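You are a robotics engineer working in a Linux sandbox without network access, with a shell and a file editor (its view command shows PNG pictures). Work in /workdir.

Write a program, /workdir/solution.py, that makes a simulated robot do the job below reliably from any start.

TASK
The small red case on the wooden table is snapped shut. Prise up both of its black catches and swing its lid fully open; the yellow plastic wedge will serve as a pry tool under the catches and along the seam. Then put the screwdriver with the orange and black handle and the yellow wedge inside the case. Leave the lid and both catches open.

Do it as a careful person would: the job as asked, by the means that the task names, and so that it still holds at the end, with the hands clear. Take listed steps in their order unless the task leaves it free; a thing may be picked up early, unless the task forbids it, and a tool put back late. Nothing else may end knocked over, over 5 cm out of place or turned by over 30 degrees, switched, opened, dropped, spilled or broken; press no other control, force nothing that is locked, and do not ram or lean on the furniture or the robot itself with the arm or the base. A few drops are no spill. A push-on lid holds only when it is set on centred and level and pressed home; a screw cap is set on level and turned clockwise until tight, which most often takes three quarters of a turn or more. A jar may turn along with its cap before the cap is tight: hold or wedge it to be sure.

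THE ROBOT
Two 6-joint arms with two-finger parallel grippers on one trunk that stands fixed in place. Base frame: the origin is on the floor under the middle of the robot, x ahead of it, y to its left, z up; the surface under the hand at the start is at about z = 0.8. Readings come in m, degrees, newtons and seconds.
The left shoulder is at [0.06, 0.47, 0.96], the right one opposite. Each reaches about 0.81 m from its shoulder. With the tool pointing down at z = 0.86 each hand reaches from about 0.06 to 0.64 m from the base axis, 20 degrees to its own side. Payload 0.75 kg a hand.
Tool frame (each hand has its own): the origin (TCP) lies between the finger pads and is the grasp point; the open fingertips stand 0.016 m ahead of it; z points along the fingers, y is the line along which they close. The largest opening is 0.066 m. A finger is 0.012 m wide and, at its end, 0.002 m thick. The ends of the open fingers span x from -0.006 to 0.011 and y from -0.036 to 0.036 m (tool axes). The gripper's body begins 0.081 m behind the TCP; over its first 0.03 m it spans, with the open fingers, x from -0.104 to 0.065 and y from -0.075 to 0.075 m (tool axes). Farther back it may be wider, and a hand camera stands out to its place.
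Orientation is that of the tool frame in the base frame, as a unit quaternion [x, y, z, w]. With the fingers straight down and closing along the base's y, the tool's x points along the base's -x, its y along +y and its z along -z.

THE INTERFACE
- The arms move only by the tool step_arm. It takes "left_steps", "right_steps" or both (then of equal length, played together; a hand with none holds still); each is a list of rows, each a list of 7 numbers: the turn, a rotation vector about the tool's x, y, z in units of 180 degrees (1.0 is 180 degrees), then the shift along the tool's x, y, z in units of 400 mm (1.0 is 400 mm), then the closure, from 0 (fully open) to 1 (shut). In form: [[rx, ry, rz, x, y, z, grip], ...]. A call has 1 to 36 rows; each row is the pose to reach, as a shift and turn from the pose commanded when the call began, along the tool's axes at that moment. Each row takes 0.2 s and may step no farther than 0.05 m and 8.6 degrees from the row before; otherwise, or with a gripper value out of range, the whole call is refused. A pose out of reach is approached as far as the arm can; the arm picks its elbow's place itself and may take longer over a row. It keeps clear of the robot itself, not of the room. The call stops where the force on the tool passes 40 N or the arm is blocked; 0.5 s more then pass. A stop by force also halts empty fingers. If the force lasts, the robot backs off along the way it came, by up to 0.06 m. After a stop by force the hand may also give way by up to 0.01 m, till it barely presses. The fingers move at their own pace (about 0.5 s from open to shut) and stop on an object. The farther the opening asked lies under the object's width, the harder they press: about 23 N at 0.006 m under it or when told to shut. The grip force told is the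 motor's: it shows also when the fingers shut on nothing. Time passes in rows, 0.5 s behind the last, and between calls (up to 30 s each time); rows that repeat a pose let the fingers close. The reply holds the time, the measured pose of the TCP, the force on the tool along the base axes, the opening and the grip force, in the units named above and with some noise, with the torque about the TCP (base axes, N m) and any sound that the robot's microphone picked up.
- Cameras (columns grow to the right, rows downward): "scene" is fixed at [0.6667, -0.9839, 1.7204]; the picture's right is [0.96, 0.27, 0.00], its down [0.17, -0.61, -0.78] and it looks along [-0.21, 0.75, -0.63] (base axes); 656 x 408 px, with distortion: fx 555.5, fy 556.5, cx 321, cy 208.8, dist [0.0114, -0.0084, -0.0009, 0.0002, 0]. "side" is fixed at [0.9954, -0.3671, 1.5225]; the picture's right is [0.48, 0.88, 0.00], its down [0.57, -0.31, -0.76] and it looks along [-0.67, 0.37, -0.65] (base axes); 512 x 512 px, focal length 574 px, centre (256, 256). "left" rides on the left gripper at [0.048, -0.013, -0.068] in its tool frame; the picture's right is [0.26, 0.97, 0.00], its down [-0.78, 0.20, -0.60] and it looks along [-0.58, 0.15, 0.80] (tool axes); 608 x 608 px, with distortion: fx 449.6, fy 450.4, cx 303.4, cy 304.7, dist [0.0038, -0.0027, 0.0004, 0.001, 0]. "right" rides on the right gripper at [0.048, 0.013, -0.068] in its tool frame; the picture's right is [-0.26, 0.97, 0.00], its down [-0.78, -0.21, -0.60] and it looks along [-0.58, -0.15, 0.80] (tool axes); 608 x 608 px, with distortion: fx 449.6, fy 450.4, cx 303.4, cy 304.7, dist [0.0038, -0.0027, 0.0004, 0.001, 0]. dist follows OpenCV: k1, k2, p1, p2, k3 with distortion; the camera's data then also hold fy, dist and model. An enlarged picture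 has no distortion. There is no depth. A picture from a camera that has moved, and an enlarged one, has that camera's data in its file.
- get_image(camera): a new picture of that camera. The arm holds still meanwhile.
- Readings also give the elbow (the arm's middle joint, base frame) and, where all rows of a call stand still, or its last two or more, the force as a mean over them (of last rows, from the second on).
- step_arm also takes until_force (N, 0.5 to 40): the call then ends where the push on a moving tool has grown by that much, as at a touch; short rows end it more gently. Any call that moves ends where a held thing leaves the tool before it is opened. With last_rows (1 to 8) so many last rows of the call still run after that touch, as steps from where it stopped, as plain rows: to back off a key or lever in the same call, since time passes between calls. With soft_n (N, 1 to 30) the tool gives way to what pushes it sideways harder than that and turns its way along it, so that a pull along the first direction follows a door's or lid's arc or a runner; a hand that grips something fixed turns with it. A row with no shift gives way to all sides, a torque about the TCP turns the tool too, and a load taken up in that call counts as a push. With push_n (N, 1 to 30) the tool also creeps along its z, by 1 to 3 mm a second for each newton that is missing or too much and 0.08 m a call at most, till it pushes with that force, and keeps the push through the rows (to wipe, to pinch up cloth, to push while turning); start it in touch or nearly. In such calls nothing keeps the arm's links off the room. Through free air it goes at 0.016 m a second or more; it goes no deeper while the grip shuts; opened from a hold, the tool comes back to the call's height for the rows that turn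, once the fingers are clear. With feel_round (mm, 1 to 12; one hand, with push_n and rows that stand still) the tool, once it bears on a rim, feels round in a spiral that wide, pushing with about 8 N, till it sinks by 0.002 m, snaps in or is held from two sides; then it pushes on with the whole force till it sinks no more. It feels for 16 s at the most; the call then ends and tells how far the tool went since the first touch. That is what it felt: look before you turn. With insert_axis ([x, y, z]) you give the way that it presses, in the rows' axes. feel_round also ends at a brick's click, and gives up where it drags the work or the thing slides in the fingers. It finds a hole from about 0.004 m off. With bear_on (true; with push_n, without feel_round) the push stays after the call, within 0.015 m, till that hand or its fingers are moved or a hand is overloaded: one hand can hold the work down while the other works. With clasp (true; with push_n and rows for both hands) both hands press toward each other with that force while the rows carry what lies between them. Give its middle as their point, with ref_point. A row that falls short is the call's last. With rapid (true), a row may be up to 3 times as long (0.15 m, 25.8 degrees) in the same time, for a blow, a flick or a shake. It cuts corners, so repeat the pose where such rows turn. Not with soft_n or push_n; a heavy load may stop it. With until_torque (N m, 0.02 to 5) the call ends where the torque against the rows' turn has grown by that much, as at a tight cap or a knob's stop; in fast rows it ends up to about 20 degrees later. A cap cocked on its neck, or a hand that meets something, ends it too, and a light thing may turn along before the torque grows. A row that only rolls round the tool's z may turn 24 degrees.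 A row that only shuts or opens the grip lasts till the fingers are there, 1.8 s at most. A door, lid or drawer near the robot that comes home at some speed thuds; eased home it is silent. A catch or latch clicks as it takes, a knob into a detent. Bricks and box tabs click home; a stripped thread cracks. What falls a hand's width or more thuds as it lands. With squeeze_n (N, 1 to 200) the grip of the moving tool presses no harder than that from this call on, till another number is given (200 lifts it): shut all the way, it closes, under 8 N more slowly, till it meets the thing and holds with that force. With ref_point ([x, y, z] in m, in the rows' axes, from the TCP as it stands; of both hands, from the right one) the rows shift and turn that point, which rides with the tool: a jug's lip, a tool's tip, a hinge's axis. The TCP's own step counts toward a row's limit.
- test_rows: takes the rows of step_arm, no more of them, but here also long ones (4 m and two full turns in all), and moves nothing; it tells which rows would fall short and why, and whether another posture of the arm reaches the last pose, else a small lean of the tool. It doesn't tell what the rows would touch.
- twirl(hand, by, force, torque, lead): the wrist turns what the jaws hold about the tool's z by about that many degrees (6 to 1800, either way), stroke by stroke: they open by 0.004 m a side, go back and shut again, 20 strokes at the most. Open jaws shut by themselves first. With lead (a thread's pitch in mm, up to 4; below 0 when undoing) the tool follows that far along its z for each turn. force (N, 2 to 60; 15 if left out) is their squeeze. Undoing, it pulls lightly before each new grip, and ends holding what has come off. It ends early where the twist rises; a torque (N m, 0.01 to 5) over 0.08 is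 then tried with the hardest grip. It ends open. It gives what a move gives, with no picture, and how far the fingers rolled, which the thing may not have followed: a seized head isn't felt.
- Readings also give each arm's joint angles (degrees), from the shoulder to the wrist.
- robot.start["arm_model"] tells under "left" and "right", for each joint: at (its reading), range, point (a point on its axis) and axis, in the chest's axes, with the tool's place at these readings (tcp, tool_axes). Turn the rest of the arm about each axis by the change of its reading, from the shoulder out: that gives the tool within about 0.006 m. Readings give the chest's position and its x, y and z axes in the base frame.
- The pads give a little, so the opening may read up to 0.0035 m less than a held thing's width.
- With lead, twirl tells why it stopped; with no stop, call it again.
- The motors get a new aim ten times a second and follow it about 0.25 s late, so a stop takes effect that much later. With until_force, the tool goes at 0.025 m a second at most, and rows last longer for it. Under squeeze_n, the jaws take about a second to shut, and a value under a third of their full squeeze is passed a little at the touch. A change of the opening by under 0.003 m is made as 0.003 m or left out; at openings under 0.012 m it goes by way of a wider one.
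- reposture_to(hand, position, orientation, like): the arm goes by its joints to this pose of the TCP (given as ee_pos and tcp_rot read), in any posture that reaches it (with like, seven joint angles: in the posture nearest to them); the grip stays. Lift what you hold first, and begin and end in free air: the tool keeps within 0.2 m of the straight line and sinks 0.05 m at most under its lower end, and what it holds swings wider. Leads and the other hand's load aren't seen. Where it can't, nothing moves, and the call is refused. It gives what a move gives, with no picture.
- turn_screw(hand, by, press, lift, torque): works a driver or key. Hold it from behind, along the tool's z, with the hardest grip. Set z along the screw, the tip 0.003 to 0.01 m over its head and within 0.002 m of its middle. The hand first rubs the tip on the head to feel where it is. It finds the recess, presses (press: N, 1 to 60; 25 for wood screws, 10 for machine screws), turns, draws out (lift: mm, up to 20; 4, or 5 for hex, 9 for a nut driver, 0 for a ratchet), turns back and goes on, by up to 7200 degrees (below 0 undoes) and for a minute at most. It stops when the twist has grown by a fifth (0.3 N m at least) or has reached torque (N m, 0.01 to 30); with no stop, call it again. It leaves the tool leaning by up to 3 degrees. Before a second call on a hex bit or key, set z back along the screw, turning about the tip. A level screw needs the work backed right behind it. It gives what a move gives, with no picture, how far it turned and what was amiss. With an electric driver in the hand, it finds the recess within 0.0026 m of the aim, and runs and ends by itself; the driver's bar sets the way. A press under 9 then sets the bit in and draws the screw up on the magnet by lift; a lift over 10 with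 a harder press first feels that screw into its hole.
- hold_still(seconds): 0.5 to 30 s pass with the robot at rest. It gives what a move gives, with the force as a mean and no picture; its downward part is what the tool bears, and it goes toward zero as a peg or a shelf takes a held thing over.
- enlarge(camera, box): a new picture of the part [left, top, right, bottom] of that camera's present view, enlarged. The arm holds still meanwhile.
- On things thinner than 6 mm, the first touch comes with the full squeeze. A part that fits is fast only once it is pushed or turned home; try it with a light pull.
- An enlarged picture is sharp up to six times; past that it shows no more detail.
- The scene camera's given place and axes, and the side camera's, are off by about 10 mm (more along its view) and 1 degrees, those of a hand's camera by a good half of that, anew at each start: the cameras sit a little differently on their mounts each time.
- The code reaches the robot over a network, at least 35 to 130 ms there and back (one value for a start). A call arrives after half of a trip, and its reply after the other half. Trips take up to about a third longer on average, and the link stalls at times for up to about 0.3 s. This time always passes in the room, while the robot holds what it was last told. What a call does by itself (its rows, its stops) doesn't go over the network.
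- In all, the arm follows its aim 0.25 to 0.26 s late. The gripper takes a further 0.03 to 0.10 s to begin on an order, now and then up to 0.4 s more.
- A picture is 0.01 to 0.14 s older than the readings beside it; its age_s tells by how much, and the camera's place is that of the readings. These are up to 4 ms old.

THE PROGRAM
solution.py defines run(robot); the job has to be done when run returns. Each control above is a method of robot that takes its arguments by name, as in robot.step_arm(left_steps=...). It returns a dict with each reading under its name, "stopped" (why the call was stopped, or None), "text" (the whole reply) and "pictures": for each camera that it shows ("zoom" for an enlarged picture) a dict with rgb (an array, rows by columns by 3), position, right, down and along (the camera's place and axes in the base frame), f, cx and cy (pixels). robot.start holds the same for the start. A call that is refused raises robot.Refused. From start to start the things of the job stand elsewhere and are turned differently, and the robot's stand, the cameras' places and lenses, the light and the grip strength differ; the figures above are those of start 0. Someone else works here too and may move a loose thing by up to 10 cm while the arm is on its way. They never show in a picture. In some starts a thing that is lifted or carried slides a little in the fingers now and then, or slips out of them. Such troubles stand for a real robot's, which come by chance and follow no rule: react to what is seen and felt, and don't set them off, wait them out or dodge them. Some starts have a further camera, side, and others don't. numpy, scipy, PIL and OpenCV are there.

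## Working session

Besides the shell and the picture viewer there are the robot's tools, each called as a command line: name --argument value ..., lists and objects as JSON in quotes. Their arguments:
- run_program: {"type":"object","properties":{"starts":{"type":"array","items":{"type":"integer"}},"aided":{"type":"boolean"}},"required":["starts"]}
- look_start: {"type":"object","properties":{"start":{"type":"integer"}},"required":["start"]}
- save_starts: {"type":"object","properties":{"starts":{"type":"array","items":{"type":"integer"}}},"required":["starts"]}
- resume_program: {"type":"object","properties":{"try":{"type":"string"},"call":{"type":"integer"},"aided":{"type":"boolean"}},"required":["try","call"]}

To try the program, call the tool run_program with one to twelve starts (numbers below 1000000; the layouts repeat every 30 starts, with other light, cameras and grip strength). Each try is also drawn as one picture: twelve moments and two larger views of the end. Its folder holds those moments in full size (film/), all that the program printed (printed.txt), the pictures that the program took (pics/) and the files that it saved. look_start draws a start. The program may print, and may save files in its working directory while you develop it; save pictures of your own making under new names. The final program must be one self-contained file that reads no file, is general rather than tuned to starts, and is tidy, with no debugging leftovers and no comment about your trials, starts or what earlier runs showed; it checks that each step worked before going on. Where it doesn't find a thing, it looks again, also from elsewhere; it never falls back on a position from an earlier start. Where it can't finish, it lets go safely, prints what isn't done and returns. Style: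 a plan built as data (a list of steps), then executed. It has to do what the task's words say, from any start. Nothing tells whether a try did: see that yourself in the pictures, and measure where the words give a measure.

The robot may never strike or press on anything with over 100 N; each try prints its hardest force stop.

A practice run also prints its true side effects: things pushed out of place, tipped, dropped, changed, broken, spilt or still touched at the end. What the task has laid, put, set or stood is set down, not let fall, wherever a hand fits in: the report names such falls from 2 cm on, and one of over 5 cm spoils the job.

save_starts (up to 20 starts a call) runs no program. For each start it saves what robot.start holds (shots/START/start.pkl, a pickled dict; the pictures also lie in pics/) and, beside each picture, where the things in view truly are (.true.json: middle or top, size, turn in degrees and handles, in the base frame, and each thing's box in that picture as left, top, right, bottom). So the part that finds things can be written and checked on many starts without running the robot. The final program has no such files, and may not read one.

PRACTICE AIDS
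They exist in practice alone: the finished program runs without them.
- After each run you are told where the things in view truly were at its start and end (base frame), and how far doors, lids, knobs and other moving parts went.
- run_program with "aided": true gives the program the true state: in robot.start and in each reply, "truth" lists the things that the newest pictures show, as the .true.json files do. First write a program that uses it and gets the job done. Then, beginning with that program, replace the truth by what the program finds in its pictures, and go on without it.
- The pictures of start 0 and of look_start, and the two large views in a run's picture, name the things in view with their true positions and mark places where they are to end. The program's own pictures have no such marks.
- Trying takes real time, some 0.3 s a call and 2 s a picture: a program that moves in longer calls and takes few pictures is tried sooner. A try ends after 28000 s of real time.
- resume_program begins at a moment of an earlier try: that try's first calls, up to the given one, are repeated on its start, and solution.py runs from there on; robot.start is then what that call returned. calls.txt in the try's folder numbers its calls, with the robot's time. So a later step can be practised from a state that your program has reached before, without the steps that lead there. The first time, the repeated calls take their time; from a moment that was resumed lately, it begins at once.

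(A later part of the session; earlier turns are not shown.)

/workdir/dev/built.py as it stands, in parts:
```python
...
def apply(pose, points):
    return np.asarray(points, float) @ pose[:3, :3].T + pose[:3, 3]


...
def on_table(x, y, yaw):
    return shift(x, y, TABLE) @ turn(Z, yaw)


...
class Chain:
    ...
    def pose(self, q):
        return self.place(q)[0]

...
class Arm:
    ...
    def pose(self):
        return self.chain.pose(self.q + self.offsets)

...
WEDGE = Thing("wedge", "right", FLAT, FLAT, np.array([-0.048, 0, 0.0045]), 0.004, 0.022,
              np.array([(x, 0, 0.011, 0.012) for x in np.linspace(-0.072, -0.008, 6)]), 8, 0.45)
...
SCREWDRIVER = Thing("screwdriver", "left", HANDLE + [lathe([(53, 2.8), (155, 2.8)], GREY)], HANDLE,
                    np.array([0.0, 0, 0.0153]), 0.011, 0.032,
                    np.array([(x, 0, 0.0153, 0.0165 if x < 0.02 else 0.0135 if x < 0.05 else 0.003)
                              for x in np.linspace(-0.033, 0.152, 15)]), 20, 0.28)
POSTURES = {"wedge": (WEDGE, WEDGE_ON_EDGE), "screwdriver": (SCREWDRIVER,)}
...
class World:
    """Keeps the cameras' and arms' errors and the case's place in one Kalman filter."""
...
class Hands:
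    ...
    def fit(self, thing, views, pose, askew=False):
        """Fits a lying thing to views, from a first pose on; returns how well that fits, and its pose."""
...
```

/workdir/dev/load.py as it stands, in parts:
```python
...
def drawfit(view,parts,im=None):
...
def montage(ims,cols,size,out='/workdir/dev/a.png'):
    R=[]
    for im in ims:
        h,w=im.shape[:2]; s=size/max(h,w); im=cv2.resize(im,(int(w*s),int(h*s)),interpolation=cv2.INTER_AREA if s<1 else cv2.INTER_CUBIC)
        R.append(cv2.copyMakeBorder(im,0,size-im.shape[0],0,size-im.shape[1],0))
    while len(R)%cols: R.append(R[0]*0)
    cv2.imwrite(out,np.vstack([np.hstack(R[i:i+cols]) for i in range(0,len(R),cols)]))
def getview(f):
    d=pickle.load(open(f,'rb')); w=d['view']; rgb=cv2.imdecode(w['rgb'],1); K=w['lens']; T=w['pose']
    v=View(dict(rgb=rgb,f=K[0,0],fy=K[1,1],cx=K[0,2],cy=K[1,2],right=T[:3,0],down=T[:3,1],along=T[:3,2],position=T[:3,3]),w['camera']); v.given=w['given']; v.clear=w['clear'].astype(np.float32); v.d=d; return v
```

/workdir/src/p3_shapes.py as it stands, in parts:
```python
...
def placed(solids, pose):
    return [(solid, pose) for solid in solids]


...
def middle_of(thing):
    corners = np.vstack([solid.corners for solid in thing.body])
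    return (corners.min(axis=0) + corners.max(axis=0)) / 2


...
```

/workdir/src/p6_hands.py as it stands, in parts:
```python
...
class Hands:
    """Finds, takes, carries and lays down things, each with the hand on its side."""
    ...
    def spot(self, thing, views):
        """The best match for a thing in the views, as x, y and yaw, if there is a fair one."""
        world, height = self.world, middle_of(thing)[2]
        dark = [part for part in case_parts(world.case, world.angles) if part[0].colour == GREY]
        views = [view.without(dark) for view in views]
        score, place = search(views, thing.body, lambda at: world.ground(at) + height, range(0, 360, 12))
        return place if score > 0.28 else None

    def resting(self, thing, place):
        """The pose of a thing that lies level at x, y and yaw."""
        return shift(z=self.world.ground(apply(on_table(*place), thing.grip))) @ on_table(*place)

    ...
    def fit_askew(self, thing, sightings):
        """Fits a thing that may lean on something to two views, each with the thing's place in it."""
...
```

```bash
cd /workdir && cat src/p6_hands.py
```

```text
# ---------------------------------------------------------------- moving, finding, taking, laying down

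# How bent the elbow should stay, as a straight arm is less exact, and how much room a laid thing should have.
ELBOWS = {50: 0.005, 38: 0.003, 27: 0.002}
# Where a loaded hand waits, in the case's frame: low over the table.
WAITING = {"left": (0, 0.2, 0.11), "right": (0, -0.42, 0.1)}

Find = namedtuple("Find", "share thing pose")               # how well a thing fits the pictures, and where


class Hands:
    """Finds, takes, carries and lays down things, each with the hand on its side."""

    def __init__(self, robot):
        self.world = World(robot)
        self.arms, self.held = self.world.arms, self.world.held
        self.left, self.right = self.arms["left"], self.arms["right"]
        self.grasped = {}                                   # hand: its thing's pose in it when taken
        self.came_from = {}                                 # name: where the thing was first taken

    def balls(self, arm, pose, opening=None):
        balls = arm.balls(pose, opening or arm.opening)
        if arm.side not in self.held:
            return balls
        thing, held = self.held[arm.side]
        return np.r_[balls, moved(thing.balls, pose @ held)]

    def room(self, arm, pose):
        """How far the arm and its load would keep from the scene and the other arm."""
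        other, balls = self.left if arm is self.right else self.right, self.balls(arm, pose)
        return min(room_from(balls, self.world.scenery()), room_between(balls, self.balls(other, other.pose)))

    def travel(self, arm, goal):
        """Goes to a pose in free air, by way of higher or nearer places where something is in the way."""
        ends, best = [arm.pose, goal], (-np.inf, None)
        enough = min(0.035, *(self.room(arm, pose) - 0.004 for pose in ends))
        for up, back in sorted(product((0, 0.05, 0.1, 0.16, 0.24), (0, 0.08, 0.16)), key=sum):
            stops = [shift(*up * Z - back * turn(Z, arm.bearing(pose[:3, 3]))[:3, 0]) @ pose for pose in ends]
            path = arm.joint_path(stops * bool(up or back) + [goal])
            if min(map(arm.chain.margin, path)) > min(-3, arm.chain.margin(arm.q) - 3):
                room = min(self.room(arm, arm.chain.pose(q + arm.offsets)) for q in path)
                best = max(best, (room, path), key=lambda way: way[0])
                if room > enough:
                    break
        if best[0] < min(enough, 0.005):
            raise Trouble(f"the {arm.side} arm finds no free way")
        arm.follow(best[1], free=True)

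    def park(self, *arms):
        for arm in arms:
            low, high = apply(self.world.case, WAITING[arm.side]), arm.chain.shoulder + [0.3, 0, 0.13]
            q = arm.joints(leaning(low if arm.side in self.held else high))
            pose = arm.chain.pose(np.r_[q[:5], np.clip(arm.q[5], -150, 150)] + arm.offsets)
            if gap(arm.pose, pose)[0] > 0.03:
                self.travel(arm, pose)

    def look_at(self, arm, target, yaw, lean, towards, distance, at=(0, -0.15)):
        """A picture with the target at a place in it, from as near that pose as reach and room allow."""
        for pull, twist in product(np.linspace(0, 1.6, 17), (0, 14, -14)):
            pose = leaning((0, 0, 0), yaw + twist, lean + 15 * pull, towards)
            spot = apply(pose @ self.world.mount(arm.side), distance * unit(np.r_[at, 1]))
            inward = 0.06 * pull * unit((arm.chain.shoulder - target) * [1, 1, 0])
            pose = shift(*(target - spot + inward)) @ pose
            for raised in (shift(z=up) @ pose for up in (0, 0.04, 0.08)):
                if arm.margin(raised) > 3 and self.room(arm, raised) > 0.03:
                    self.travel(arm, raised)
                    return self.world.look(arm.side)
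        return None

    def spot(self, thing, views):
        """The best match for a thing in the views, as x, y and yaw, if there is a fair one."""
        world, height = self.world, middle_of(thing)[2]
        dark = [part for part in case_parts(world.case, world.angles) if part[0].colour == GREY]
        views = [view.without(dark) for view in views]
        score, place = search(views, thing.body, lambda at: world.ground(at) + height, range(0, 360, 12))
        return place if score > 0.28 else None

    def resting(self, thing, place):
        """The pose of a thing that lies level at x, y and yaw."""
        return shift(z=self.world.ground(apply(on_table(*place), thing.grip))) @ on_table(*place)

    def fit(self, thing, views, pose, askew=False):
        """Fits a lying thing to views, from a first pose on."""
        def lying(x):
            tilt = turn(Y, x[4], thing.grip) @ turn(X, x[5], thing.grip) if askew else np.eye(4)
            return shift(x[0], x[1], x[3] if askew else 0) @ turn(Z, x[2], apply(pose, thing.grip)) @ pose @ tilt

        for view in views if thing is SCREWDRIVER else ():
            view.clear[view.glare()] = 0
        spread = [0.02, 0.02, 15] + [0.015, 15, 15] * askew
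        fit = align(views, lambda x: placed(thing.solids, lying(x)), np.zeros(len(spread)), spread,
                    self.world.scenery(thing.name), (26, 18, 14, 9, 6, 4))
        return Find(fit.share * min(1, fit.found / 25), thing, lying(fit.x))

    def guesses(self, thing):
        """Where a thing may be: where it last lay, or what the fixed cameras and then the hand's show."""
        arm, world = self.arms[thing.side], self.world
        if thing.name in world.lying:
            yield place_of(world.lying.pop(thing.name)[1])
        yield self.spot(thing, [world.look(camera) for camera in world.fixed])
        for x, y in ((0.35, 0.22), (0.55, 0.22), (0.3, 0.0), (0.5, 0.0), (0.35, 0.42), (0.55, 0.42)):
            target = np.array([x, y * np.sign(arm.chain.shoulder[1]), TABLE])
            view = self.look_at(arm, target, arm.bearing(target) + 160, 25, arm.bearing(target), 0.36)
            yield view and self.spot(thing, [view])

    def fit_askew(self, thing, sightings):
        """Fits a thing that may lean on something to two views, each with the thing's place in it."""
        views, places = zip(*sightings)
        eyes = np.array([view.pose[:3, 3] for view in views])
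        rays = np.array([apply(self.resting(thing, place), middle_of(thing)) for place in places]) - eyes
        lengths = np.linalg.lstsq(np.c_[rays[0], -rays[1]], eyes[1] - eyes[0], rcond=None)[0]
        middle, fits = (eyes + lengths[:, None] * rays).mean(axis=0), []
        for posture, flip, pitch in product(POSTURES[thing.name], (0, 180), (0, 25, -25)):
            pose = shift(*middle) @ turn(Z, places[0][2] + flip) @ turn(Y, pitch) @ shift(*-middle_of(posture))
            fits.append(self.fit(posture, views, pose, askew=True))
        return max(fits, key=lambda fit: fit.share)

    def inspect(self, thing, place):
        """Looks at a place from close by, along its yaw, and if in doubt from the other end as well."""
        arm, sightings, best = self.arms[thing.side], [], Find(0, thing, None)
        for least in (90, -90):
            target, yaw = apply(self.resting(thing, place), middle_of(thing)), least + (place[2] - least) % 180
            view = self.look_at(arm, target, yaw, 5, arm.bearing(target), 0.26)
            if view is None:
                continue
            tried, place = [place], self.spot(thing, [view])
            if place is not None:
                sightings.append((view, place))
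                tried += [place, np.r_[apply(on_table(*place), 2 * middle_of(thing))[:2], place[2] + 180]]
            fits = [self.fit(posture, [view], self.resting(thing, guess))
                    for posture, guess in product(POSTURES[thing.name], tried)]
            best = max(best, *fits, key=lambda fit: fit.share)
            if place is None or best.share > thing.plain + 0.35:
                return best
        askew = self.fit_askew(thing, sightings) if len(sightings) == 2 else best
        return askew if askew.share > best.share + 0.1 else best

    def find(self, thing):
        """Finds how and where a thing lies; a find counts once it has been seen from close by."""
        for place in self.guesses(thing):
            if place is not None:
                share, posture, pose = self.inspect(thing, place)
                if share > 0.6:
                    self.world.lying[thing.name] = posture, pose
                    return posture, pose
        raise Trouble(f"the {thing.name} is not to be found")

    def fits_in(self, thing, pose, elbow):
        """Whether the hand can come down to a pose at a lying thing, with its fingers a little open."""
        arm = self.arms[thing.side]
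        poses = shift(z=0.008) @ pose, shift(z=0.08) @ pose
        if any(q[2] < elbow or arm.chain.margin(q) < 3 for q in map(arm.joints, poses)):
            return False
        scenery = self.world.scenery(thing.name)
        return min(room_from(arm.balls(p, thing.width + 0.014), scenery) for p in poses) > 0.003

    def holds(self, thing, lying, elbow):
        """The tool's poses at a thing, the most upright first, each with the thing's pose in the tool.

        Where the wrist does not turn far enough, the closing fingers are left to turn the thing.
        """
        leans = product((0, 10, -10, 20, -20, 30, -30), np.array([0, 0.5, -0.5, 1, -1]) * thing.roll,
                        (0, 180), (0, 11, -11) if thing is WEDGE else (0,))
        for pitch, roll, flip, twist in sorted(leans, key=lambda v: np.abs(v) @ [1, 20 / thing.roll, 0, 0.5]):
            hold = shift(*thing.grip) @ turn(X, roll) @ turn(Y, pitch) @ leaning((0, 0, 0), flip)
            hold = hold @ shift(z=thing.depth - FINGERTIP)
            hold = hold @ shift(z=min(0, fingertips(hold, thing.width + 0.012)[:, 2].min() - 0.0005))
            taking = turn(Z, twist, thing.grip) @ hold
            if self.fits_in(thing, lying @ taking, elbow):
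                yield taking, inv(hold)

    def layings(self, thing, held, spots, elbow):
        """Poses of the tool in the case's frame that lay a held thing on one of the spots.

        A wedge on its edge is leant over so far that it comes to lie flat.
        """
        leans = product(*(((0,), (0, 15, -15, 30, -30)) if thing is SCREWDRIVER else
                          ((0, 8, -8, 16, -16), (0, 10, -10, 20, -20) if thing is WEDGE else (35, -35))))
        shoulder = apply(inv(self.world.case), self.arms[thing.side].chain.shoulder)
        options = [(norm(lean) / 8000 - min(room, 0.012) + norm(spot[:3, 3] - shoulder) / 80, spot, lean)
                   for lean, (room, spot) in product(leans, spots) if room > ELBOWS[elbow]]
        for _, spot, (pitch, roll) in sorted(options, key=lambda option: option[0]):
            lying = spot @ turn(X, roll, thing.grip) @ turn(Y, pitch, thing.grip)
            points = [apply(lying, solid.corners) for solid in thing.solids]
            lowest = np.vstack(points + [fingertips(lying @ inv(held), thing.width)])[:, 2].min()
            pose = shift(z=spot[2, 3] - lowest) @ lying @ inv(held)
            if self.fits_in(thing, self.world.case @ pose, elbow):
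                yield pose

    def choose_hold(self, thing, lying, spots):
        for elbow in ELBOWS:
            for hold, held in self.holds(thing, lying, elbow):
                if spots is None:
                    if thing is WEDGE and gap(held, turn(Y, 180))[1] < 6:
                        return hold, held
                elif next(self.layings(thing, held, spots, elbow), None) is not None:
                    return hold, held
        return None, None

    def take(self, thing, spots=None):
        """Finds a thing and takes it up, if that can be done upright or so as to lay it on one of the spots."""
        arm, world = self.arms[thing.side], self.world
        thing, lying = self.find(thing)
        hold, held = self.choose_hold(thing, lying, spots)
        if hold is None:
            return False
        arm.closure = 1 - (thing.width + 0.016) / WIDEST
        self.travel(arm, shift(z=0.09) @ lying @ hold)
        for height in (0.045, 0.016):
            arm.settle(shift(z=height) @ lying @ hold)
            share, _, seen = self.fit(thing, [world.look(arm.side)], lying)
            if share < thing.plain or gap(seen, lying)[0] > 0.012:
                raise Trouble(f"the {thing.name} is not where it was")
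            lying = seen if height > 0.03 else lying
        arm.line(lying @ hold, step=0.005)
        arm.open_to(0)
        if not arm.grips(thing):
            raise Trouble(f"the fingers did not close on the {thing.name}")
        self.came_from.setdefault(thing.name, self.resting(thing, place_of(lying)))
        self.grasped[arm.side] = held
        self.held[arm.side] = world.lying.pop(thing.name)[0], held
        arm.line(shift(z=0.03) @ lying @ hold, step=0.008)
        try:
            self.check_hold(arm)
        except Trouble:
            if arm.grips(thing):
                self.release(arm, lying @ hold)
            raise
        arm.line(shift(z=0.09) @ lying @ hold)
        return True

    def check_hold(self, arm):
        """Sees how a thing sits in the fingers; returns how far its ends are from where they were."""
        world, (thing, before) = self.world, self.held[arm.side]
        view = world.look(arm.side, hide_held=False)
        if not arm.grips(thing):
            raise Trouble(f"the {thing.name} is not in the fingers")
        tool = view.pose @ inv(world.mount(arm.side))
        if thing is SCREWDRIVER:
            view.clear[view.glare()] = 0
        else:
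            butt = [corner for corner in thing.solids[0].corners if corner[0] < -0.07]
            view.colour[view.glare() & view.cover([apply(tool @ before, butt)], 20)] = YELLOW

        def slid(x):
            return self.grasped[arm.side] @ shift(*x[:3]) @ turn(Y, x[3], thing.grip) @ turn(Z, x[4], thing.grip)

        fit = align([view], lambda x: placed(thing.body, tool @ slid(x)), np.zeros(5),
                    [0.008, 0.001, 0.003 if thing is not SCREWDRIVER else 0.0015, 12, 1], world.scenery(),
                    (40, 30, 24, 16, 9, 6, 4))
        if fit.share < thing.plain:
            raise Trouble(f"the {thing.name} sits badly in the fingers")
        self.held[arm.side] = thing, slid(fit.x)
        ends = thing.balls[[0, -1], :3]
        return norm(apply(slid(fit.x), ends) - apply(before, ends), axis=1).max()

    def free_spots(self, thing, views, corners, height):
        """Pairs of room and pose, in the case's frame, for a thing on bare ground between two corners."""
        cell, bare, covered = 0.003, False, False
        xs, ys = (np.arange(low, high, cell) for low, high in zip(*corners))
        grid = np.stack(np.meshgrid(xs, ys, [height]), axis=-1)[:, :, 0]
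        for view in views:
            pixels = view.pixels(apply(self.world.case, grid))
            colour, clear = View.sample(view.colour, pixels)[..., :2], View.sample(view.clear, pixels) > 0.99
            usual = np.median(np.r_[colour[clear & (norm(colour, axis=2) > 0.05)], [WOOD[:2]]], axis=0)
            same = norm(colour - usual, axis=2) < 0.45 * norm(usual)
            bare, covered = bare | (clear & same), covered | (clear & ~same)
        room = cv2.distanceTransform(np.pad(bare & ~covered, 1).astype(np.uint8), cv2.DIST_L2, 5) * cell
        fingers = [(thing.grip[0], way * (thing.width / 2 + 0.005), 0, 0.006) for way in (1, -1)]
        quarters = [part.reshape(-1, 3) for half in np.array_split(grid, 2) for part in np.array_split(half, 2, 1)]
        spots = []
        for places, yaw in product(quarters, range(0, 360, 10)):
            lying = turn(Z, yaw) @ shift(x=-thing.grip[0])
            balls = moved(np.r_[thing.balls, fingers], lying)
            cells = (places[:, None, :2] + balls[:, :2] - corners[0]) / cell + 1
            spare = (View.sample(room, cells) - balls[:, 3]).min(axis=1)
            if spare.max() > 0:
                spots.append((spare.max(), shift(*places[spare.argmax()]) @ lying))
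        return spots

    def choose_laying(self, arm, spots):
        thing, held = self.held[arm.side]
        for elbow in ELBOWS:
            for pose in self.layings(thing, held, spots, elbow):
                return pose
        raise Trouble(f"there is no place for the {thing.name}")

    def lay(self, arm, spots):
        """Lays the held thing on the best of the spots that the hand gets to."""
        for _ in range(3):
            pose = self.choose_laying(arm, spots)
            self.travel(arm, shift(z=0.07) @ self.world.case @ pose)
            self.world.check_case()
            if self.check_hold(arm) < 0.006:
                break
        self.release(arm, self.world.case @ pose)

    def release(self, arm, pose):
        """Comes down to a pose where the held thing bears on the ground, and lets go."""
        arm.settle(shift(z=0.015) @ pose)
        arm.line(shift(z=-0.002) @ pose, step=0.005)
        thing, held = self.held.pop(arm.side)
        self.world.lying[thing.name] = thing, arm.pose @ held
        arm.open_to(thing.width + 0.012)
        arm.line(shift(z=0.025) @ arm.pose, step=0.008)
        arm.line(shift(z=0.06) @ arm.pose, free=True)

    def put_back(self, arm):
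        """Lays the held thing where it came from, however it sits in the fingers."""
        thing = self.held[arm.side][0]
        spot = inv(self.world.case) @ self.came_from[thing.name]
        spots = [(0.01, spot @ turn(Z, yaw, thing.grip)) for yaw in (0, 15, -15, 180)]
        pose = self.world.case @ self.choose_laying(arm, spots)
        self.travel(arm, shift(z=0.07) @ pose)
        self.release(arm, pose)
```

```bash
cd /workdir && cat src/p7_job.py
```

```text
# ---------------------------------------------------------------- the job

# Views for calibration: the tool's yaw, lean and its heading (both from the arm's bearing), distance.
CALIBRATION_VIEWS = [(-140, 45, 15, 0.28), (-70, 15, -35, 0.25), (0, -10, 0, 0.30),
                     (65, 25, 45, 0.30), (115, 35, -25, 0.24), (150, 55, 0, 0.30)]
INSIDE = np.array([[-0.088, -0.119], [0.09, 0.12]])         # corners in the case's frame
BESIDE = {"left": np.array([[-0.18, 0.15], [0.14, 0.3]]), "right": np.array([[-0.17, -0.24], [0.04, -0.14]])}
SWEPT = [block((-160, -94), (-100, 100), (0, 75), GREY), block((-190, -94), (-40, 20), (0, 75), GREY)]


class Job(Hands):
    """The steps of the job. Each checks its own outcome, and can be done again after a Trouble."""

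    def __init__(self, robot):
        super().__init__(robot)
        self.inside = []                                    # free spots in the case
        self.aside = {}                                     # hand that is setting a thing aside: free spots

    def survey(self):
        self.world.find_case(self.world.slots)

    def calibrate(self, side):
        """Learns an arm's errors from views of the case; they count if the case stood still meanwhile."""
        arm, world, found = self.arms[side], self.world, 0
        self.park(self.left if side == "right" else self.right)
        before = world.state, world.doubt.copy()
        for yaw, lean, towards, distance in CALIBRATION_VIEWS:
            target = apply(world.case, [0, 0, 0.05])
            bearing = arm.bearing(target)
            view = self.look_at(arm, target, bearing + yaw, lean, bearing + towards, distance)
            found += view is not None and world.sight_case(view)
        self.park(arm)
        after = world.state, world.doubt
        world.believe(*before)
        world.check_case()
        if found < 4:
            raise Trouble("too few views showed the case")
        world.believe(*after)

    def set_aside(self, thing):
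        """Lays a thing on the bare table beside the case, where it is easy to take; returns whether it could."""
        arm, corners = self.arms[thing.side], BESIDE[thing.side]
        if arm.side not in self.held:
            targets = apply(self.world.case, [(x, 0.2 * np.sign(corners[0, 1]), 0) for x in (-0.08, 0.04)])
            views = [self.look_at(arm, target, 180, 25, 0, 0.34, (0, -0.3)) for target in targets]
            self.aside[arm.side] = self.free_spots(thing, [view for view in views if view], corners, 0)
        possible = arm.side in self.held or self.take(thing, self.aside[arm.side])
        if possible:
            self.lay(arm, self.aside[arm.side])
            self.came_from[thing.name] = self.resting(thing, place_of(self.world.lying[thing.name][1]))
        del self.aside[arm.side]
        return possible

    def have(self, thing, spots=None):
        """Has a thing in hand, upright or fit for the spots, if need be after setting it aside."""
        if thing.side not in self.aside and (thing.side in self.held or self.take(thing, spots)):
            return True
        return self.set_aside(thing) and self.take(thing, spots)

    def clear_way(self):
        """Moves the screwdriver if it lies where the catches or the wedge will go."""
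        def in_the_way():
            balls = moved(SCREWDRIVER.balls, shift(z=0.02) @ self.find(SCREWDRIVER)[1])
            return room_from(balls, placed(SWEPT, self.world.case)) < 0.002

        if "left" in self.aside or in_the_way():
            if not self.set_aside(SCREWDRIVER) or in_the_way():
                raise Trouble("the screwdriver is in the way of the catches")
        self.park(self.left)

    def have_wedge(self):
        if not self.have(WEDGE):
            raise Trouble("the wedge cannot be taken where it lies")

    def tip_in_case(self):
        return (inv(self.world.case) @ self.right.pose @ self.held["right"][1])[:3, 3]

    # ------------------------------------------------------------ catches

    def prying(self, side, way, angle, back=0.0, up=0.0):
        """The right tool's pose with a corner of the wedge's tip under the hook of a catch at an angle."""
        tilt, roll, yaw = way
        tilt, roll = max(tilt, 15 + 0.375 * angle), roll * (1 - angle / 160)
        place = apply(opened(side, angle), [-0.088 - 0.006 * min(1, angle / 20), 0, 0.068 - angle * 5e-5])
        corner = shift(*place + [back, -0.011 * cos(roll), up]) @ turn(Z, yaw) @ turn(X, roll)
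        wedge = corner @ turn(Z, 180) @ turn(Y, tilt) @ shift(y=-0.011)
        return self.world.case @ wedge @ inv(self.held["right"][1])

    def choose_pry(self, side):
        """The wedge's tilt, roll and yaw, as square to the catch as can be, and the left hand's pose."""
        arm = self.right
        ways = sorted(product((25, 30, 35), range(0, 50, 5), (0, 10, 20)),
                      key=lambda way: 2 * way[0] + way[1] + way[2])
        for elbow, way in product((55, 45, 35, 26), ways):
            poses = [self.prying(side, way, angle) for angle in (0, 20, 50, 80)]
            poses += [self.prying(side, way, 0, 0.012), self.prying(side, way, 0, 0.03, 0.025)]
            if arm.joints(poses[-2])[2] > elbow and arm.margin(*poses[:-1]) > 2:
                hold = self.choose_press(side, np.vstack([self.balls(arm, pose) for pose in poses]))
                if hold is not None:
                    return way, hold
        raise Trouble(f"the {side} catch is out of reach")

    def choose_press(self, side, avoid):
        """A pose of the left hand with both fingertips on the lid, as near the catch's line as can be."""
        arm, scenery = self.left, self.world.scenery()
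        options = product(np.linspace(-0.045, 0.075, 7), np.linspace(-0.1, 0.1, 11), (15, 28, 40),
                          range(-140, -20, 20), (0, 180))
        options = sorted(options, key=lambda o: abs(o[1] - CATCH_Y[side]) - 0.2 * o[0] + o[2] / 4000)
        for x, y, lean, towards, flip in options:
            tips = np.array([x, y]) + np.outer([1, -1], [sin(towards), -cos(towards)]) * 0.034
            if (np.abs(tips) > [0.082, 0.114]).any():
                continue
            pose = leaning((x, y, LID_TOP + 0.003 * sin(lean)), towards + flip, lean, towards)
            pose = self.world.case @ pose @ shift(z=-FINGERTIP)
            q = arm.joints(pose)
            if q[2] > 42 and arm.chain.margin(q) > 2:
                balls = arm.balls(pose, WIDEST)
                if room_between(balls, avoid) > 0.015 and room_from(balls[6:], scenery) > 0.006:
                    return pose
        return None

    def brace(self, hold, pull):
        """Presses the case down, and sideways against the wedge's pull, where the arm is softest."""
        sideways = turn(Z, self.left.bearing(hold[:3, 3]))[:3, 1]
        self.left.press(hold, pull * sideways - 21 * Z, FINGERTIP * Z)

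    def snap_catch(self, side, way, hold):
        """Pushes the tip under the hook, harder and harder until the catch gives."""
        arm, tip = self.right, self.held["right"][1][:3, 3]
        along = -apply(turn(Z, self.world.state[2]) @ turn(Y, 5 - way[0]), X)
        arm.line(self.prying(side, way, 0, 0.01, 0.002), self.prying(side, way, 0, 0, 0.002),
                 step=0.004, push=(2 * along, tip))
        start, first = arm.pose, self.tip_in_case()
        for force in range(6, 33, 3):
            if force > 12:
                self.brace(hold, force / 2 - 2)
            arm.press(start, force * along, tip, sliding=True)
            slid = gap(self.left.pose, hold)[0]
            if slid > 0.012:
                raise Trouble("the case slides")
            if first[0] - self.tip_in_case()[0] > 0.008 + 1.5 * slid:
                return
        raise Trouble(f"the {side} catch does not give")

    def look_at_catch(self, side):
        world = self.world
        self.park(self.right)
        view = self.look_at(self.left, apply(world.case, [-0.125, CATCH_Y[side], 0.04]), -90, 15, -70, 0.26)
        world.check_case(view, but=side)
        world.read_angle([view], side)
        return world.angles[side]

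    def open_catch(self, side):
        arm, world = self.right, self.world
        self.have_wedge()
        angle = self.look_at_catch(side)
        if angle > 68:
            return
        self.check_hold(arm)
        self.park(self.left)
        way, hold = self.choose_pry(side)
        ready = self.prying(side, way, 0, 0.03, 0.025)
        self.travel(arm, ready)
        self.left.closure = 0
        self.travel(self.left, shift(0, 0.02, 0.05) @ hold)
        world.check_case(world.look("right"))
        self.left.settle(shift(z=0.015) @ hold)
        self.left.line(shift(z=-0.002) @ hold, step=0.005)
        hold, way_out = self.left.pose, [ready]
        try:
            self.brace(hold, 4)
            world.check_case(world.look("right"))
            self.check_hold(arm)
            arm.settle(self.prying(side, way, 0, 0.018, 0.007))
            way_out = [self.prying(side, way, 0, 0.018, 0.007), ready]
            if angle < 10:
                self.snap_catch(side, way, hold)
            arc = [self.prying(side, way, a) for a in np.arange(max(angle - 10, 20), 89, 4)]
            arm.line(*arc, step=0.01, rest=5)
            way_out = [self.prying(side, way, 75, 0.008, 0.012), self.prying(side, way, 70, 0.01, 0.06)]
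        finally:
            arm.line(*way_out, free=True)
            self.left.press(hold, -0.1 * Z, FINGERTIP * Z)
            self.left.line(shift(z=0.03) @ hold, shift(0, 0.03, 0.06) @ hold, free=True)
        if self.look_at_catch(side) <= 68:
            raise Trouble(f"the {side} catch is not open")

    # ------------------------------------------------------------ lid

    def lifting(self, way, angle, back=0.0, up=0.0):
        """The right tool's pose with a corner of the wedge's tip under the lip of the lid at an angle.

        As the lid comes upright, the wedge's underside takes over and pushes the lid's rim,
        along which it may then slide towards the right arm.
        """
        pitch, yaw = min(15 + 1.5 * angle, way[0]), way[1] * min(1, angle / 80)
        along = -0.025 - way[2] * np.clip((angle - 75) / 25, 0, 1)
        slant = angle + np.degrees(np.arctan2(sin(pitch), cos(pitch) * cos(yaw)))
        aside = 0.0108 * np.tan(np.radians(np.clip(slant - 90, 0, 65)))
        place = apply(opened("lid", angle), [-0.092 - aside - back, along, 0.052 + up])
        wedge = shift(*place) @ turn(Z, yaw) @ turn(Y, -pitch) @ shift(y=0.011)
        return self.world.case @ wedge @ inv(self.held["right"][1])

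    def choose_lift(self):
        """The wedge's last pitch, yaw and slide: as square to the lid as the arm's reach allows."""
        turns = sorted(product((55, 62, 70), (10, 20, 30, 40)), key=sum)
        for slide, elbow, (pitch, yaw) in product((0, 0.06), ELBOWS, turns):
            way = pitch, yaw, slide
            poses = [self.lifting(way, angle) for angle in (0, 30, 60, 75, 90, 106)]
            if min(self.right.joints(pose)[2] for pose in poses) > elbow and self.right.margin(*poses) > 2:
                return way
        raise Trouble("the lid is out of reach")

    def look_at_lid(self):
        views = [self.world.look(camera) for camera in self.world.fixed]
        for view in views:
            self.world.sight_case(view)
        self.world.read_angle(views, "lid")
        return self.world.angles["lid"]

    def open_lid(self):
        arm, world = self.right, self.world
        self.have_wedge()
        self.park(self.left, arm)
        angle = self.look_at_lid()
        if angle > 98:
            return
        angle *= angle > 5
        world.check_case(self.look_at(self.left, apply(world.case, [-0.07, 0, 0.05]), -90, 15, -70, 0.28))
        self.park(self.left)
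        way = self.choose_lift()
        self.travel(arm, shift(z=0.05) @ self.lifting(way, angle, 0.03, -0.008))
        self.check_hold(arm)
        world.check_case()
        arm.line(self.lifting(way, angle, 0.03, -0.008), free=True)
        arm.settle(self.lifting(way, angle, 0.016, -0.008))
        arm.line(self.lifting(way, angle, 0, -0.008), step=0.004)
        arm.line(*[self.lifting(way, a) for a in np.linspace(angle, 106, 36)], step=0.012)
        world.angles["lid"] = WIDE_OPEN["lid"]
        world.doubt_case(0.01, 2)
        arm.line(shift(-0.08, -0.03, 0.01) @ arm.pose, free=True)
        self.park(arm)
        if self.look_at_lid() <= 98:
            raise Trouble("the lid is not open")

    # ------------------------------------------------------------ putting away

    def look_inside(self):
        self.park(self.right)
        target = apply(self.world.case, [0, 0, FLOOR])
        views = [self.look_at(self.left, target, yaw, lean, towards, 0.28)
                 for yaw, lean, towards in ((180, 35, 0), (150, 40, -30))]
        self.world.check_case(*views)
        return [view for view in views if view]

    def is_inside(self, thing):
        balls = moved(thing.balls, inv(self.world.case) @ self.find(thing)[1])
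        return (balls[:, :2] > INSIDE[0]).all() and (balls[:, :2] < INSIDE[1]).all()

    def put_inside(self, thing):
        arm = self.arms[thing.side]
        if "left" not in self.held:
            self.inside = self.free_spots(thing, self.look_inside(), INSIDE, FLOOR)
        self.park(self.left if arm is self.right else self.right)
        if self.have(thing, self.inside):
            self.check_hold(arm)
            self.lay(arm, self.inside)
        if not self.is_inside(thing):
            raise Trouble(f"the {thing.name} is not inside")
        self.park(arm)

    # ------------------------------------------------------------ trouble

    def back_off(self):
        """Lets go of what is not properly held, and lifts both hands clear."""
        for side, arm in self.arms.items():
            if side in self.held and not arm.grips(self.held[side][0]):
                del self.held[side]
            if side not in self.held:
                arm.open_to(min(WIDEST, max(0.04, arm.opening + 0.008)))
            if self.room(arm, arm.pose) < 0.03:
                arm.line(shift(z=0.06) @ arm.pose @ shift(z=-0.02), free=True)
        self.park(*self.arms.values())

    def let_go(self):
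        """Lays down whatever is held, and leaves both hands clear."""
        with suppress(Trouble):
            self.back_off()
        for arm in [self.arms[side] for side in self.held]:
            with suppress(Trouble):
                self.put_back(arm)
                self.park(arm)

    def attempt(self, name, step, *arguments):
        """Does a step, if need be again and now and then with a fresh grasp; returns whether it worked."""
        for recovery in [None] + [self.back_off, self.back_off, self.let_go] * 2 + [self.back_off] * 2:
            try:
                if recovery:
                    recovery()
                step(self, *arguments)
                return True
            except Trouble as trouble:
                print(f"Could not {name}: {trouble}")
        return False


PLAN = [("find the case", Job.survey),
        ("calibrate the left arm", Job.calibrate, "left"),
        ("calibrate the right arm", Job.calibrate, "right"),
        ("clear the way of the catches", Job.clear_way),
        ("take the wedge", Job.have_wedge),
        ("prise up the right catch", Job.open_catch, "right"),
        ("prise up the left catch", Job.open_catch, "left"),
        ("swing the lid open", Job.open_lid),
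        ("put the screwdriver inside", Job.put_inside, SCREWDRIVER),
        ("put the wedge inside", Job.put_inside, WEDGE)]


def run(robot):
    job = Job(robot)
    for done, step in enumerate(PLAN):
        if not job.attempt(*step):
            job.let_go()
            print("Not done:", ", ".join(name for name, *_ in PLAN[done:]))
            return
    print("The case is open, with the screwdriver and the wedge inside.")
```

```bash
cd /workdir && cat dev/harness.py dev/wrapper.py dev/load.py dev/t35.py dev/ed.py; ls; ls dev; ls runs 2>/dev/null | tail -30
```

```text
"""dev only: builds src/*.py, logs calls and fits, saves the job's state before each step for resuming."""
import sys,glob,pickle,os,time,importlib,traceback,json,copy
import numpy as np, cv2
sys.path.insert(0,'/workdir/dev')
np.set_printoptions(precision=3,suppress=True,linewidth=190)
def build():
    open('built.py','w').write(''.join(open(f).read() for f in sorted(glob.glob('/workdir/src/p*.py'))))
    sys.path.insert(0,os.getcwd()); sys.modules.pop('built',None); importlib.invalidate_caches(); return importlib.import_module('built')
class Proxy:
    def __init__(s,robot,n=0): s.robot=robot; s.start=robot.start; s.Refused=robot.Refused; s.n=n; s.truth={}; s.last=robot.start; s.note(robot.start); s.pics=[]
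    def note(s,r):
        t=r.get('truth') or []
        for x in (t if isinstance(t,list) else t['things']): s.truth[x['name']]=x
    def __getattr__(s,k):
        if k.startswith('__'): raise AttributeError(k)
        def call(**a):
            r=getattr(s.robot,k)(**a); s.n+=1; s.note(r)
            if k!='get_image': open('texts.txt','a').write(f'--- {s.n} {k} '+str({x:(np.round(v[-1],4).tolist(),len(v)) if x.endswith('steps') else v for x,v in a.items()})+'\n'+'\n'.join(l for l in r['text'].split('\n') if not l.startswith(('truth','chest')))[:1800]+'\n')
            if 'time' in r and 'left_ee_pos' in r: s.last=r
            return r
        return call
def state(P):
    t=P.truth
    if not t: return ''
    g=lambda n:t.get(n,{}).get('now')
    c=t.get('bit case',{})
    return f"L{g('bit case left catch')} R{g('bit case right catch')} lid{g('bit case lid')} case{c.get('centre',[0]*3)[:2]} {c.get('yaw')}".replace('-0.0 ','0 ')
def drawfit(B,view,parts,among=()):
    im=view.rgb[:,:,::-1].copy(); m=(view.clear==0).astype(np.uint8); cv2.drawContours(im,cv2.findContours(m,cv2.RETR_LIST,cv2.CHAIN_APPROX_NONE)[0],-1,(255,80,0),1)
    o=B.Outline(view,parts,among)
    if len(o.at):
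        f,sure,seen=o.snap(4); d=np.abs(((f-o.at)*o.out).sum(1))
        for u,w,r,s in zip(o.at,sure,d,seen):
            cv2.circle(im,tuple(int(v*16) for v in np.clip(u,-999,2000)),22,(0,255,0) if w>.3 and r<2 else (255,0,255) if s else (255,200,0),-1,cv2.LINE_AA,4)
    return im
def patch(B,P):
    os.makedirs('fits',exist_ok=True); os.makedirs('views',exist_ok=True); cnt=[0]
    oa=B.align
    def align(views,build,guess,spread,*a,**k):
        f=oa(views,build,guess,spread,*a,**k); cnt[0]+=1; who=sys._getframe(1).f_code.co_name
        if not getattr(B,'QUIET',0):
            print(f'    fit#{cnt[0]} {who} {views[0].camera}@{P.n} found {f.found} share {f.share:.2f} x',f.x)
            cv2.imwrite(f'fits/{cnt[0]:03d}.jpg',drawfit(B,views[0],build(f.x),*a[:1]))
        return f
    B.align=align
    osr=B.search
    def search(views,solids,*a,**k):
        r=osr(views,solids,*a,**k); print('    search',[v.camera for v in views],len(solids),round(r[0],2),r[1]); return r
    B.search=search
    ol=B.World.learn
    def learn(self,view,seen,info):
        e,sl=self.predict(view,self.state); su=B.to_vector(seen@B.inv(e)); n=B.inv(info+np.eye(6))+np.diag(self.SIGHTING_ERRORS**2); a=np.array([-.05,0,.065])
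        chi=su@np.linalg.solve(sl@self.doubt@sl.T+n,su); ol(self,view,seen,info)
        print('    learn innov',((B.apply(seen,a)-B.apply(e,a))*1000).round(1),np.degrees(su[:3]).round(1),'chi',round(chi),'case',self.state[:3].round(4))
    B.World.learn=learn
    ora=B.World.read_angle
    def read_angle(self,views,part):
        r=ora(self,views,part); print('    angle',part,self.angles[part],state(P),'|',' '.join(f'{v*100:.0f}' for v in self.scores.values())); cnt[0]+=1
        cv2.imwrite(f'fits/{cnt[0]:03d}.jpg',drawfit(B,views[0],B.case_parts(self.case,self.angles))); return r
    B.World.read_angle=read_angle
    olook=B.World.look
    def look(self,camera,*a,**k):
        v=olook(self,camera,*a,**k); w=copy.copy(v); w.colour=w.light=None; w.clear=v.clear.astype(np.uint8); w.rgb=cv2.imencode('.png',v.rgb)[1]
        pickle.dump(dict(view=vars(w),truth=P.truth,state=self.state,angles=dict(self.angles),held={k:T for k,(t,T) in self.held.items()},tools={h:a.pose for h,a in self.arms.items()},opening={h:a.opening for h,a in self.arms.items()},mount={h:self.mount(h) for h in self.arms}),open(f'views/{P.n:03d}_{camera}.pkl','wb'))
        return v
    B.World.look=look
    of=B.Arm.follow
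    def follow(self,path,*a,**k):
        r=of(self,path,*a,**k); T=self.chain.pose(path[-1]+self.offsets); M=self.pose
        extra={x:v for x,v in P.last.items() if (x in('stopped','heard') or 'reach' in x or 'slip' in x) and v}
        print(f'  [{P.n}] t{P.last["time"]:.0f} {self.side[0]} n{len(path)} to',T[:3,3],'err',((M[:3,3]-T[:3,3])*1000).round(1),'dq',(self.q-path[-1]).round(1),'F',self.force.round(),f'op{self.opening*1000:.1f}',state(P),extra or '')
        if getattr(B,'LAGS',0): print('       q',self.q.round(),'effort',self.effort.round(1),'aim-likely',(self.chain.joints(self.aim)-self.likely_aim()).round(1),'fr',self.friction[:,:3].round(1).ravel())
        return r
    B.Arm.follow=follow
    op=B.Arm.press
    def press(self,pose,force,*a,**k):
        r=op(self,pose,force,*a,**k); M=self.pose
        extra={x:v for x,v in P.last.items() if (x in('stopped','heard') or 'reach' in x or 'slip' in x) and v}
        print(f'  [{P.n}] t{P.last["time"]:.0f} {self.side[0]} press',np.round(force,1),'off',((M[:3,3]-pose[:3,3])*1000).round(1),'FL',np.round(P.last['left_wrist_force']),'FR',np.round(P.last['right_wrist_force']),f'op{self.opening*1000:.1f}',state(P),extra or '')
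        return r
    B.Arm.press=press
def inject(B,P,job):
    rng=np.random.default_rng(); left=[B.DROPS[1]]; of=B.Arm.follow
    def follow(self,path,*a,**k):
        if self.side in job.held and k.get('free') and len(path)>=4 and left[0] and rng.random()<B.DROPS[0]*(2.5 if self.side=='left' else 1):
            left[0]-=1; of(self,path[:rng.integers(1,len(path))]); print('** DROP',self.side,'at',self.pose[:3,3],'call',P.n)
            self.open_to(.066); self.open_to(0); raise B.Trouble('test drop')
        return of(self,path,*a,**k)
    B.Arm.follow=follow
def save(job,P,name):
    j=copy.deepcopy(job,{id(P):None}); pickle.dump((j,P.n),open(f'state_{name}.pkl','wb'))
def run(robot,resume=None,plan=None,flags={},tries=3,last=99):
    out=open('out.txt','w',buffering=1); keep=sys.stdout; sys.stdout=out; t0=time.time()
    try:
        B=build(); vars(B).update(flags); P=Proxy(robot); patch(B,P); first=0
        if flags.get('NOSIDE'): P.start=dict(P.start,pictures={k:v for k,v in P.start['pictures'].items() if k!='side'})
        if resume:
            job,P.n=pickle.load(open(f'/workdir/runs/{resume[0]}/state_{resume[1]}.pkl','rb')); first=resume[2] if len(resume)>2 else resume[1] if isinstance(resume[1],int) else 0
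            w=job.world; w.robot=P
            for a in job.arms.values(): a.robot=P; a.both=job.arms
            if not hasattr(job,'aside'): job.aside={}
            if not hasattr(w,'lying'): w.lying={}; w.held['right']=(B.WEDGE,w.held['right'][1]); job.grasped={'right':B.inv(B.leaning((-.048,0,.0165)))}
            for d in (w.held,w.lying):
                for k,(t,T) in d.items(): d[k]=(B.SCREWDRIVER if t.name!='wedge' else B.WEDGE if t.width>.02 else B.WEDGE_ON_EDGE,T)
        else: job=B.Job(P)
        if flags.get('DROPS'): inject(B,P,job)
        if flags.get('SLIDE'):
            ocl=B.Job.choose_lift; B.Job.choose_lift=lambda self:ocl(self)[:2]+(.06,)
        def say(*a):
            e=sys.exc_info()[1]; where=[f'{f.name}:{f.lineno}' for f in traceback.extract_tb(e.__traceback__) if 'built' in f.filename] if e else ''
            print(f'!! call {P.n}:',*a,where); print(f'!! {P.n}:',*[str(x)[:90] for x in a],file=keep)
        B.print=say
        B.PROXY=P; B.SAVE=lambda name:(save(job,P,name),print(f'== saved {name} at call {P.n}'))
        steps=list(enumerate(B.PLAN))[first:last]
        if plan is not None: steps=[(first+i,s) for i,s in enumerate(plan)]
        for i,step in steps:
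            save(job,P,i); print(f'== step {i} {step[0] if not callable(step) else step.__name__} at call {P.n}, t {P.last["time"]:.0f} real {time.time()-t0:.0f}s')
            if callable(step): step(job,B,P); continue
            if not job.attempt(*step): print('GAVE UP at',step[0],file=keep); print('GAVE UP'); job.let_go(); break
        save(job,P,i+1); print(f'== end {i+1} at call {P.n}, real {time.time()-t0:.0f}s')
    except Exception: traceback.print_exc(file=out); print(traceback.format_exc()[-300:],file=keep)
    finally: sys.stdout=keep
import sys; sys.path.insert(0,'/workdir/dev')
import harness
def run(robot): harness.run(robot)
import glob,pickle,json,time,sys
exec(compile(''.join(open(f).read() for f in sorted(glob.glob('/workdir/src/p*.py'))),'/workdir/dev/built.py','exec'))
open('/workdir/dev/built.py','w').write(''.join(open(f).read() for f in sorted(glob.glob('/workdir/src/p*.py'))))
np.set_printoptions(precision=3,suppress=True,linewidth=170)
def readpose(r,h): return frame(Rotation.from_quat(r[h+'_tcp_rot']).as_matrix(),r[h+'_ee_pos'])
def drawfit(view,parts,im=None):
    if im is None:
        im=view.rgb[:,:,::-1].copy(); im[view.clear==0]=im[view.clear==0]//2+np.array([60,0,0],np.uint8)
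    o=Outline(view,parts)
    if len(o.at):
        f,sure,seen=o.snap(4); d=np.abs(((f-o.at)*o.out).sum(1))
        for u,w,r,s in zip(o.at,sure,d,seen):
            cv2.circle(im,tuple(int(v*16) for v in np.clip(u,-999,2000)),20,(0,255,0) if w>.3 and r<2 else (255,0,255) if s else (255,200,0),-1,cv2.LINE_AA,4)
    return im
def montage(ims,cols,size,out='/workdir/dev/a.png'):
    R=[]
    for im in ims:
        h,w=im.shape[:2]; s=size/max(h,w); im=cv2.resize(im,(int(w*s),int(h*s)),interpolation=cv2.INTER_AREA if s<1 else cv2.INTER_CUBIC)
        R.append(cv2.copyMakeBorder(im,0,size-im.shape[0],0,size-im.shape[1],0))
    while len(R)%cols: R.append(R[0]*0)
    cv2.imwrite(out,np.vstack([np.hstack(R[i:i+cols]) for i in range(0,len(R),cols)]))
def getview(f):
    d=pickle.load(open(f,'rb')); w=d['view']; rgb=cv2.imdecode(w['rgb'],1); K=w['lens']; T=w['pose']
    v=View(dict(rgb=rgb,f=K[0,0],fy=K[1,1],cx=K[0,2],cy=K[1,2],right=T[:3,0],down=T[:3,1],along=T[:3,2],position=T[:3,3]),w['camera']); v.given=w['given']; v.clear=w['clear'].astype(np.float32); v.d=d; return v
# offline: fits of lying things on saved close views
from load import *
import types
def job(v):
    d=v.d; J=Hands.__new__(Hands); w=World.__new__(World); w.state=d['state']; w.angles=d['angles']; w.lying={}; J.world=w; return J
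if __name__=='__main__':
  ims=[]
  for f in ('runs/026_start97/views/137_right.pkl','runs/026_start97/views/139_right.pkl','runs/026_start92/views/046_right.pkl'):
    v=getview(f); J=job(v); print(v.d['truth']['tile wedge']); thing=WEDGE
    middle=np.vstack([s.corners for s in thing.body]).mean(0)
    place=J.spot(thing,[v]); print(place)
    if place is None: continue
    R=[]
    for posture,g in product(POSTURES['wedge'],[place,np.r_[apply(on_table(*place),2*middle)[:2],place[2]+180]]):
        sh,pose=J.fit(posture,[v],J.resting(thing,g)); print(posture.width,round(sh,2),place_of(pose),apply(pose,middle)); R.append((sh,posture,pose))
    sh,p,pose=max(R,key=lambda r:r[0]); ims.append(drawfit(v,placed(p.solids,pose)))
  montage(ims,3,500)
def sub(f,a,b):
    import glob
    f=glob.glob(f'/workdir/src/{f}*.py')[0]
    s=open(f).read(); assert s.count(a)==1,(f,a,s.count(a)); open(f,'w').write(s.replace(a,b))
dev
pics
runs
shots
solution.py
src
start0
__pycache__
a.png
b.png
built.py
c.png
ed.py
fits.pkl
fits2.pkl
fric.py
harness.py
lib0.py
load.py
m0.png
m12.png
m18.png
m6.png
mont.py
par.json
plan.py
src_019
src_022
src_023
src_024
src_026
summ.py
t1.py
t10.py
t11.py
t12.py
t13.py
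t14.py
t15.py
t16.py
t17.py
t18.py
t19.py
t2.py
t20.py
t21.py
t22.py
t23.py
t24.py
t25.py
t26.py
t27.py
t28.py
t29.py
t3.py
t30.py
t31.py
t32.py
t33.py
t34.py
t35.py
t36.py
t4.py
t5.py
t6.py
t7.py
t8.py
t9.py
track.py
vis0.py
vw.py
wrapper.py
024_start77
024_start78
025_start101
025_start103
025_start106
025_start108
025_start109
025_start90
025_start91
025_start92
025_start93
025_start94
025_start96
025_start97
026_start108
026_start92
026_start96
026_start97
027_start120
027_start122
027_start123
027_start124
027_start125
027_start126
027_start128
027_start129
027_start131
027_start133
027_start136
027_start139
```

```bash
cd /workdir && cat > dev/t37.py <<'E'
# offline: inspect with saved pairs of views
from load import *
import types
def job(v):
    d=v.d; J=Hands.__new__(Hands); w=World.__new__(World); w.state=d['state']; w.angles=d['angles']; w.lying={}; J.world=w; return J
ims=[]
for run,cam,pairs,thing,nm in (('027_start129','left',[(157,159),(163,165),(177,179)],SCREWDRIVER,'screwdriver'),('027_start128','right',[(124,126),(158,160),(180,182),(196,198)],WEDGE,'wedge')):
  for pr in pairs:
    try: vs=[getview(f'runs/{run}/views/{n:03d}_{cam}.pkl') for n in pr]
    except Exception as e: print(e); continue
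    J=job(vs[0]); tr=[t for k,t in vs[0].d['truth'].items() if nm in k][0]
    print(run,pr,{k:v for k,v in tr.items() if k in('centre','yaw','tilt','top','size')})
    S=[(v,J.spot(thing,[v])) for v in vs]; print(' spots',[p for _,p in S])
    if any(p is None for _,p in S): continue
    for v,p in S:
        fs=[J.fit(po,[v],J.resting(thing,g)) for po,g in product(POSTURES[thing.name],[p,np.r_[apply(on_table(*p),2*middle_of(thing))[:2],p[2]+180]])]
        print('  flat',[round(f.share,2) for f in fs])
    t0=time.time(); f=J.fit_askew(thing,S); print('  askew',round(f.share,2),f.thing.width,apply(f.pose,middle_of(f.thing)),'x',f.pose[:3,0],'z',f.pose[:3,2],round(time.time()-t0,1))
    for v in vs: ims.append(drawfit(v,placed(f.thing.solids,f.pose)))
montage(ims,4,400)
E
python dev/t37.py
```

```text
027_start129 (157, 159) {'centre': [0.415, 0.075, 0.848], 'size': [0.204, 0.034, 0.031], 'yaw': -95.0, 'tilt': 18}
 spots [array([ 0.417,  0.19 , 96.   ]), array([ 0.435,  0.073, 84.   ])]
  flat [np.float64(0.23), np.float64(0.08)]
  flat [np.float64(0.04), np.float64(0.32)]
  askew 0.33 0.032 [0.421 0.12  0.867] x [-0.004 -0.974 -0.229] z [ 0.042 -0.228  0.973] 0.7
027_start129 (163, 165) {'centre': [0.415, 0.075, 0.848], 'size': [0.204, 0.034, 0.031], 'yaw': -95.0, 'tilt': 18}
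 spots [array([ 0.426,  0.088, 84.   ]), array([ 0.42,  0.19, 96.  ])]
  flat [np.float64(0.08), np.float64(0.3)]
  flat [np.float64(0.22), np.float64(0.11)]
  askew 0.66 0.032 [0.42  0.121 0.866] x [-0.075 -0.969 -0.236] z [ 0.016 -0.238  0.971] 0.7
027_start129 (177, 179) {'centre': [0.415, 0.075, 0.848], 'size': [0.204, 0.034, 0.031], 'yaw': -95.0, 'tilt': 18}
 spots [array([ 0.417,  0.16 , 96.   ]), array([ 0.435,  0.079, 84.   ])]
  flat [np.float64(0.24), np.float64(0.11)]
  flat [np.float64(0.05), np.float64(0.27)]
  askew 0.72 0.032 [0.42  0.122 0.865] x [-0.067 -0.967 -0.247] z [ 0.103 -0.253  0.962] 0.7
027_start128 (124, 126) {'centre': [0.353, -0.068, 0.86], 'size': [0.08, 0.022, 0.014], 'yaw': 0.0, 'tilt': 32}
 spots [array([  0.303,  -0.059, 228.   ]), array([  0.345,  -0.056, 168.   ])]
  flat [np.float64(0.55), np.float64(0.58), np.float64(0.46), np.float64(0.52)]
  flat [np.float64(0.49), np.float64(0.67), np.float64(0.41), np.float64(0.29)]
  askew 0.86 0.022 [ 0.357 -0.068  0.863] x [-0.861 -0.042 -0.507] z [-0.493 -0.177  0.852] 0.9
027_start128 (158, 160) {'centre': [0.353, -0.069, 0.861], 'size': [0.08, 0.022, 0.014], 'yaw': -2.0, 'tilt': 32}
 spots [array([ 0.375, -0.035, 24.   ]), array([  0.402,  -0.074, 348.   ])]
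  flat [np.float64(0.58), np.float64(0.34), np.float64(0.41), np.float64(0.14)]
  flat [np.float64(0.13), np.float64(0.15), 0.0, np.float64(0.0)]
  askew 0.89 0.022 [ 0.351 -0.069  0.861] x [ 0.649 -0.032  0.76 ] z [-0.759  0.021  0.65 ] 0.8
027_start128 (180, 182) {'centre': [0.353, -0.069, 0.861], 'size': [0.08, 0.022, 0.014], 'yaw': -2.0, 'tilt': 32}
 spots [array([ 0.471,  0.049, 84.   ]), array([ 0.549,  0.469, 12.   ])]
  flat [np.float64(0.0), np.float64(0.0), np.float64(0.0), np.float64(0.0)]
  flat [np.float64(0.43), np.float64(0.32), np.float64(0.35), np.float64(0.3)]
  askew 0.55 0.01 [0.441 0.043 1.01 ] x [ 0.152  0.906 -0.396] z [0.013 0.399 0.917] 0.9
027_start128 (196, 198) {'centre': [0.353, -0.069, 0.861], 'size': [0.08, 0.022, 0.014], 'yaw': -2.0, 'tilt': 32}
 spots [array([0.522, 0.157, 0.   ]), array([0.549, 0.145, 0.   ])]
  flat [0.0, 0.0, 0.0, 0.0]
  flat [0.0, np.float64(0.0), 0.0, 0.0]
  askew 0.0 0.022 [0.483 0.135 0.831] x [1. 0. 0.] z [0. 0. 1.] 0.6
```

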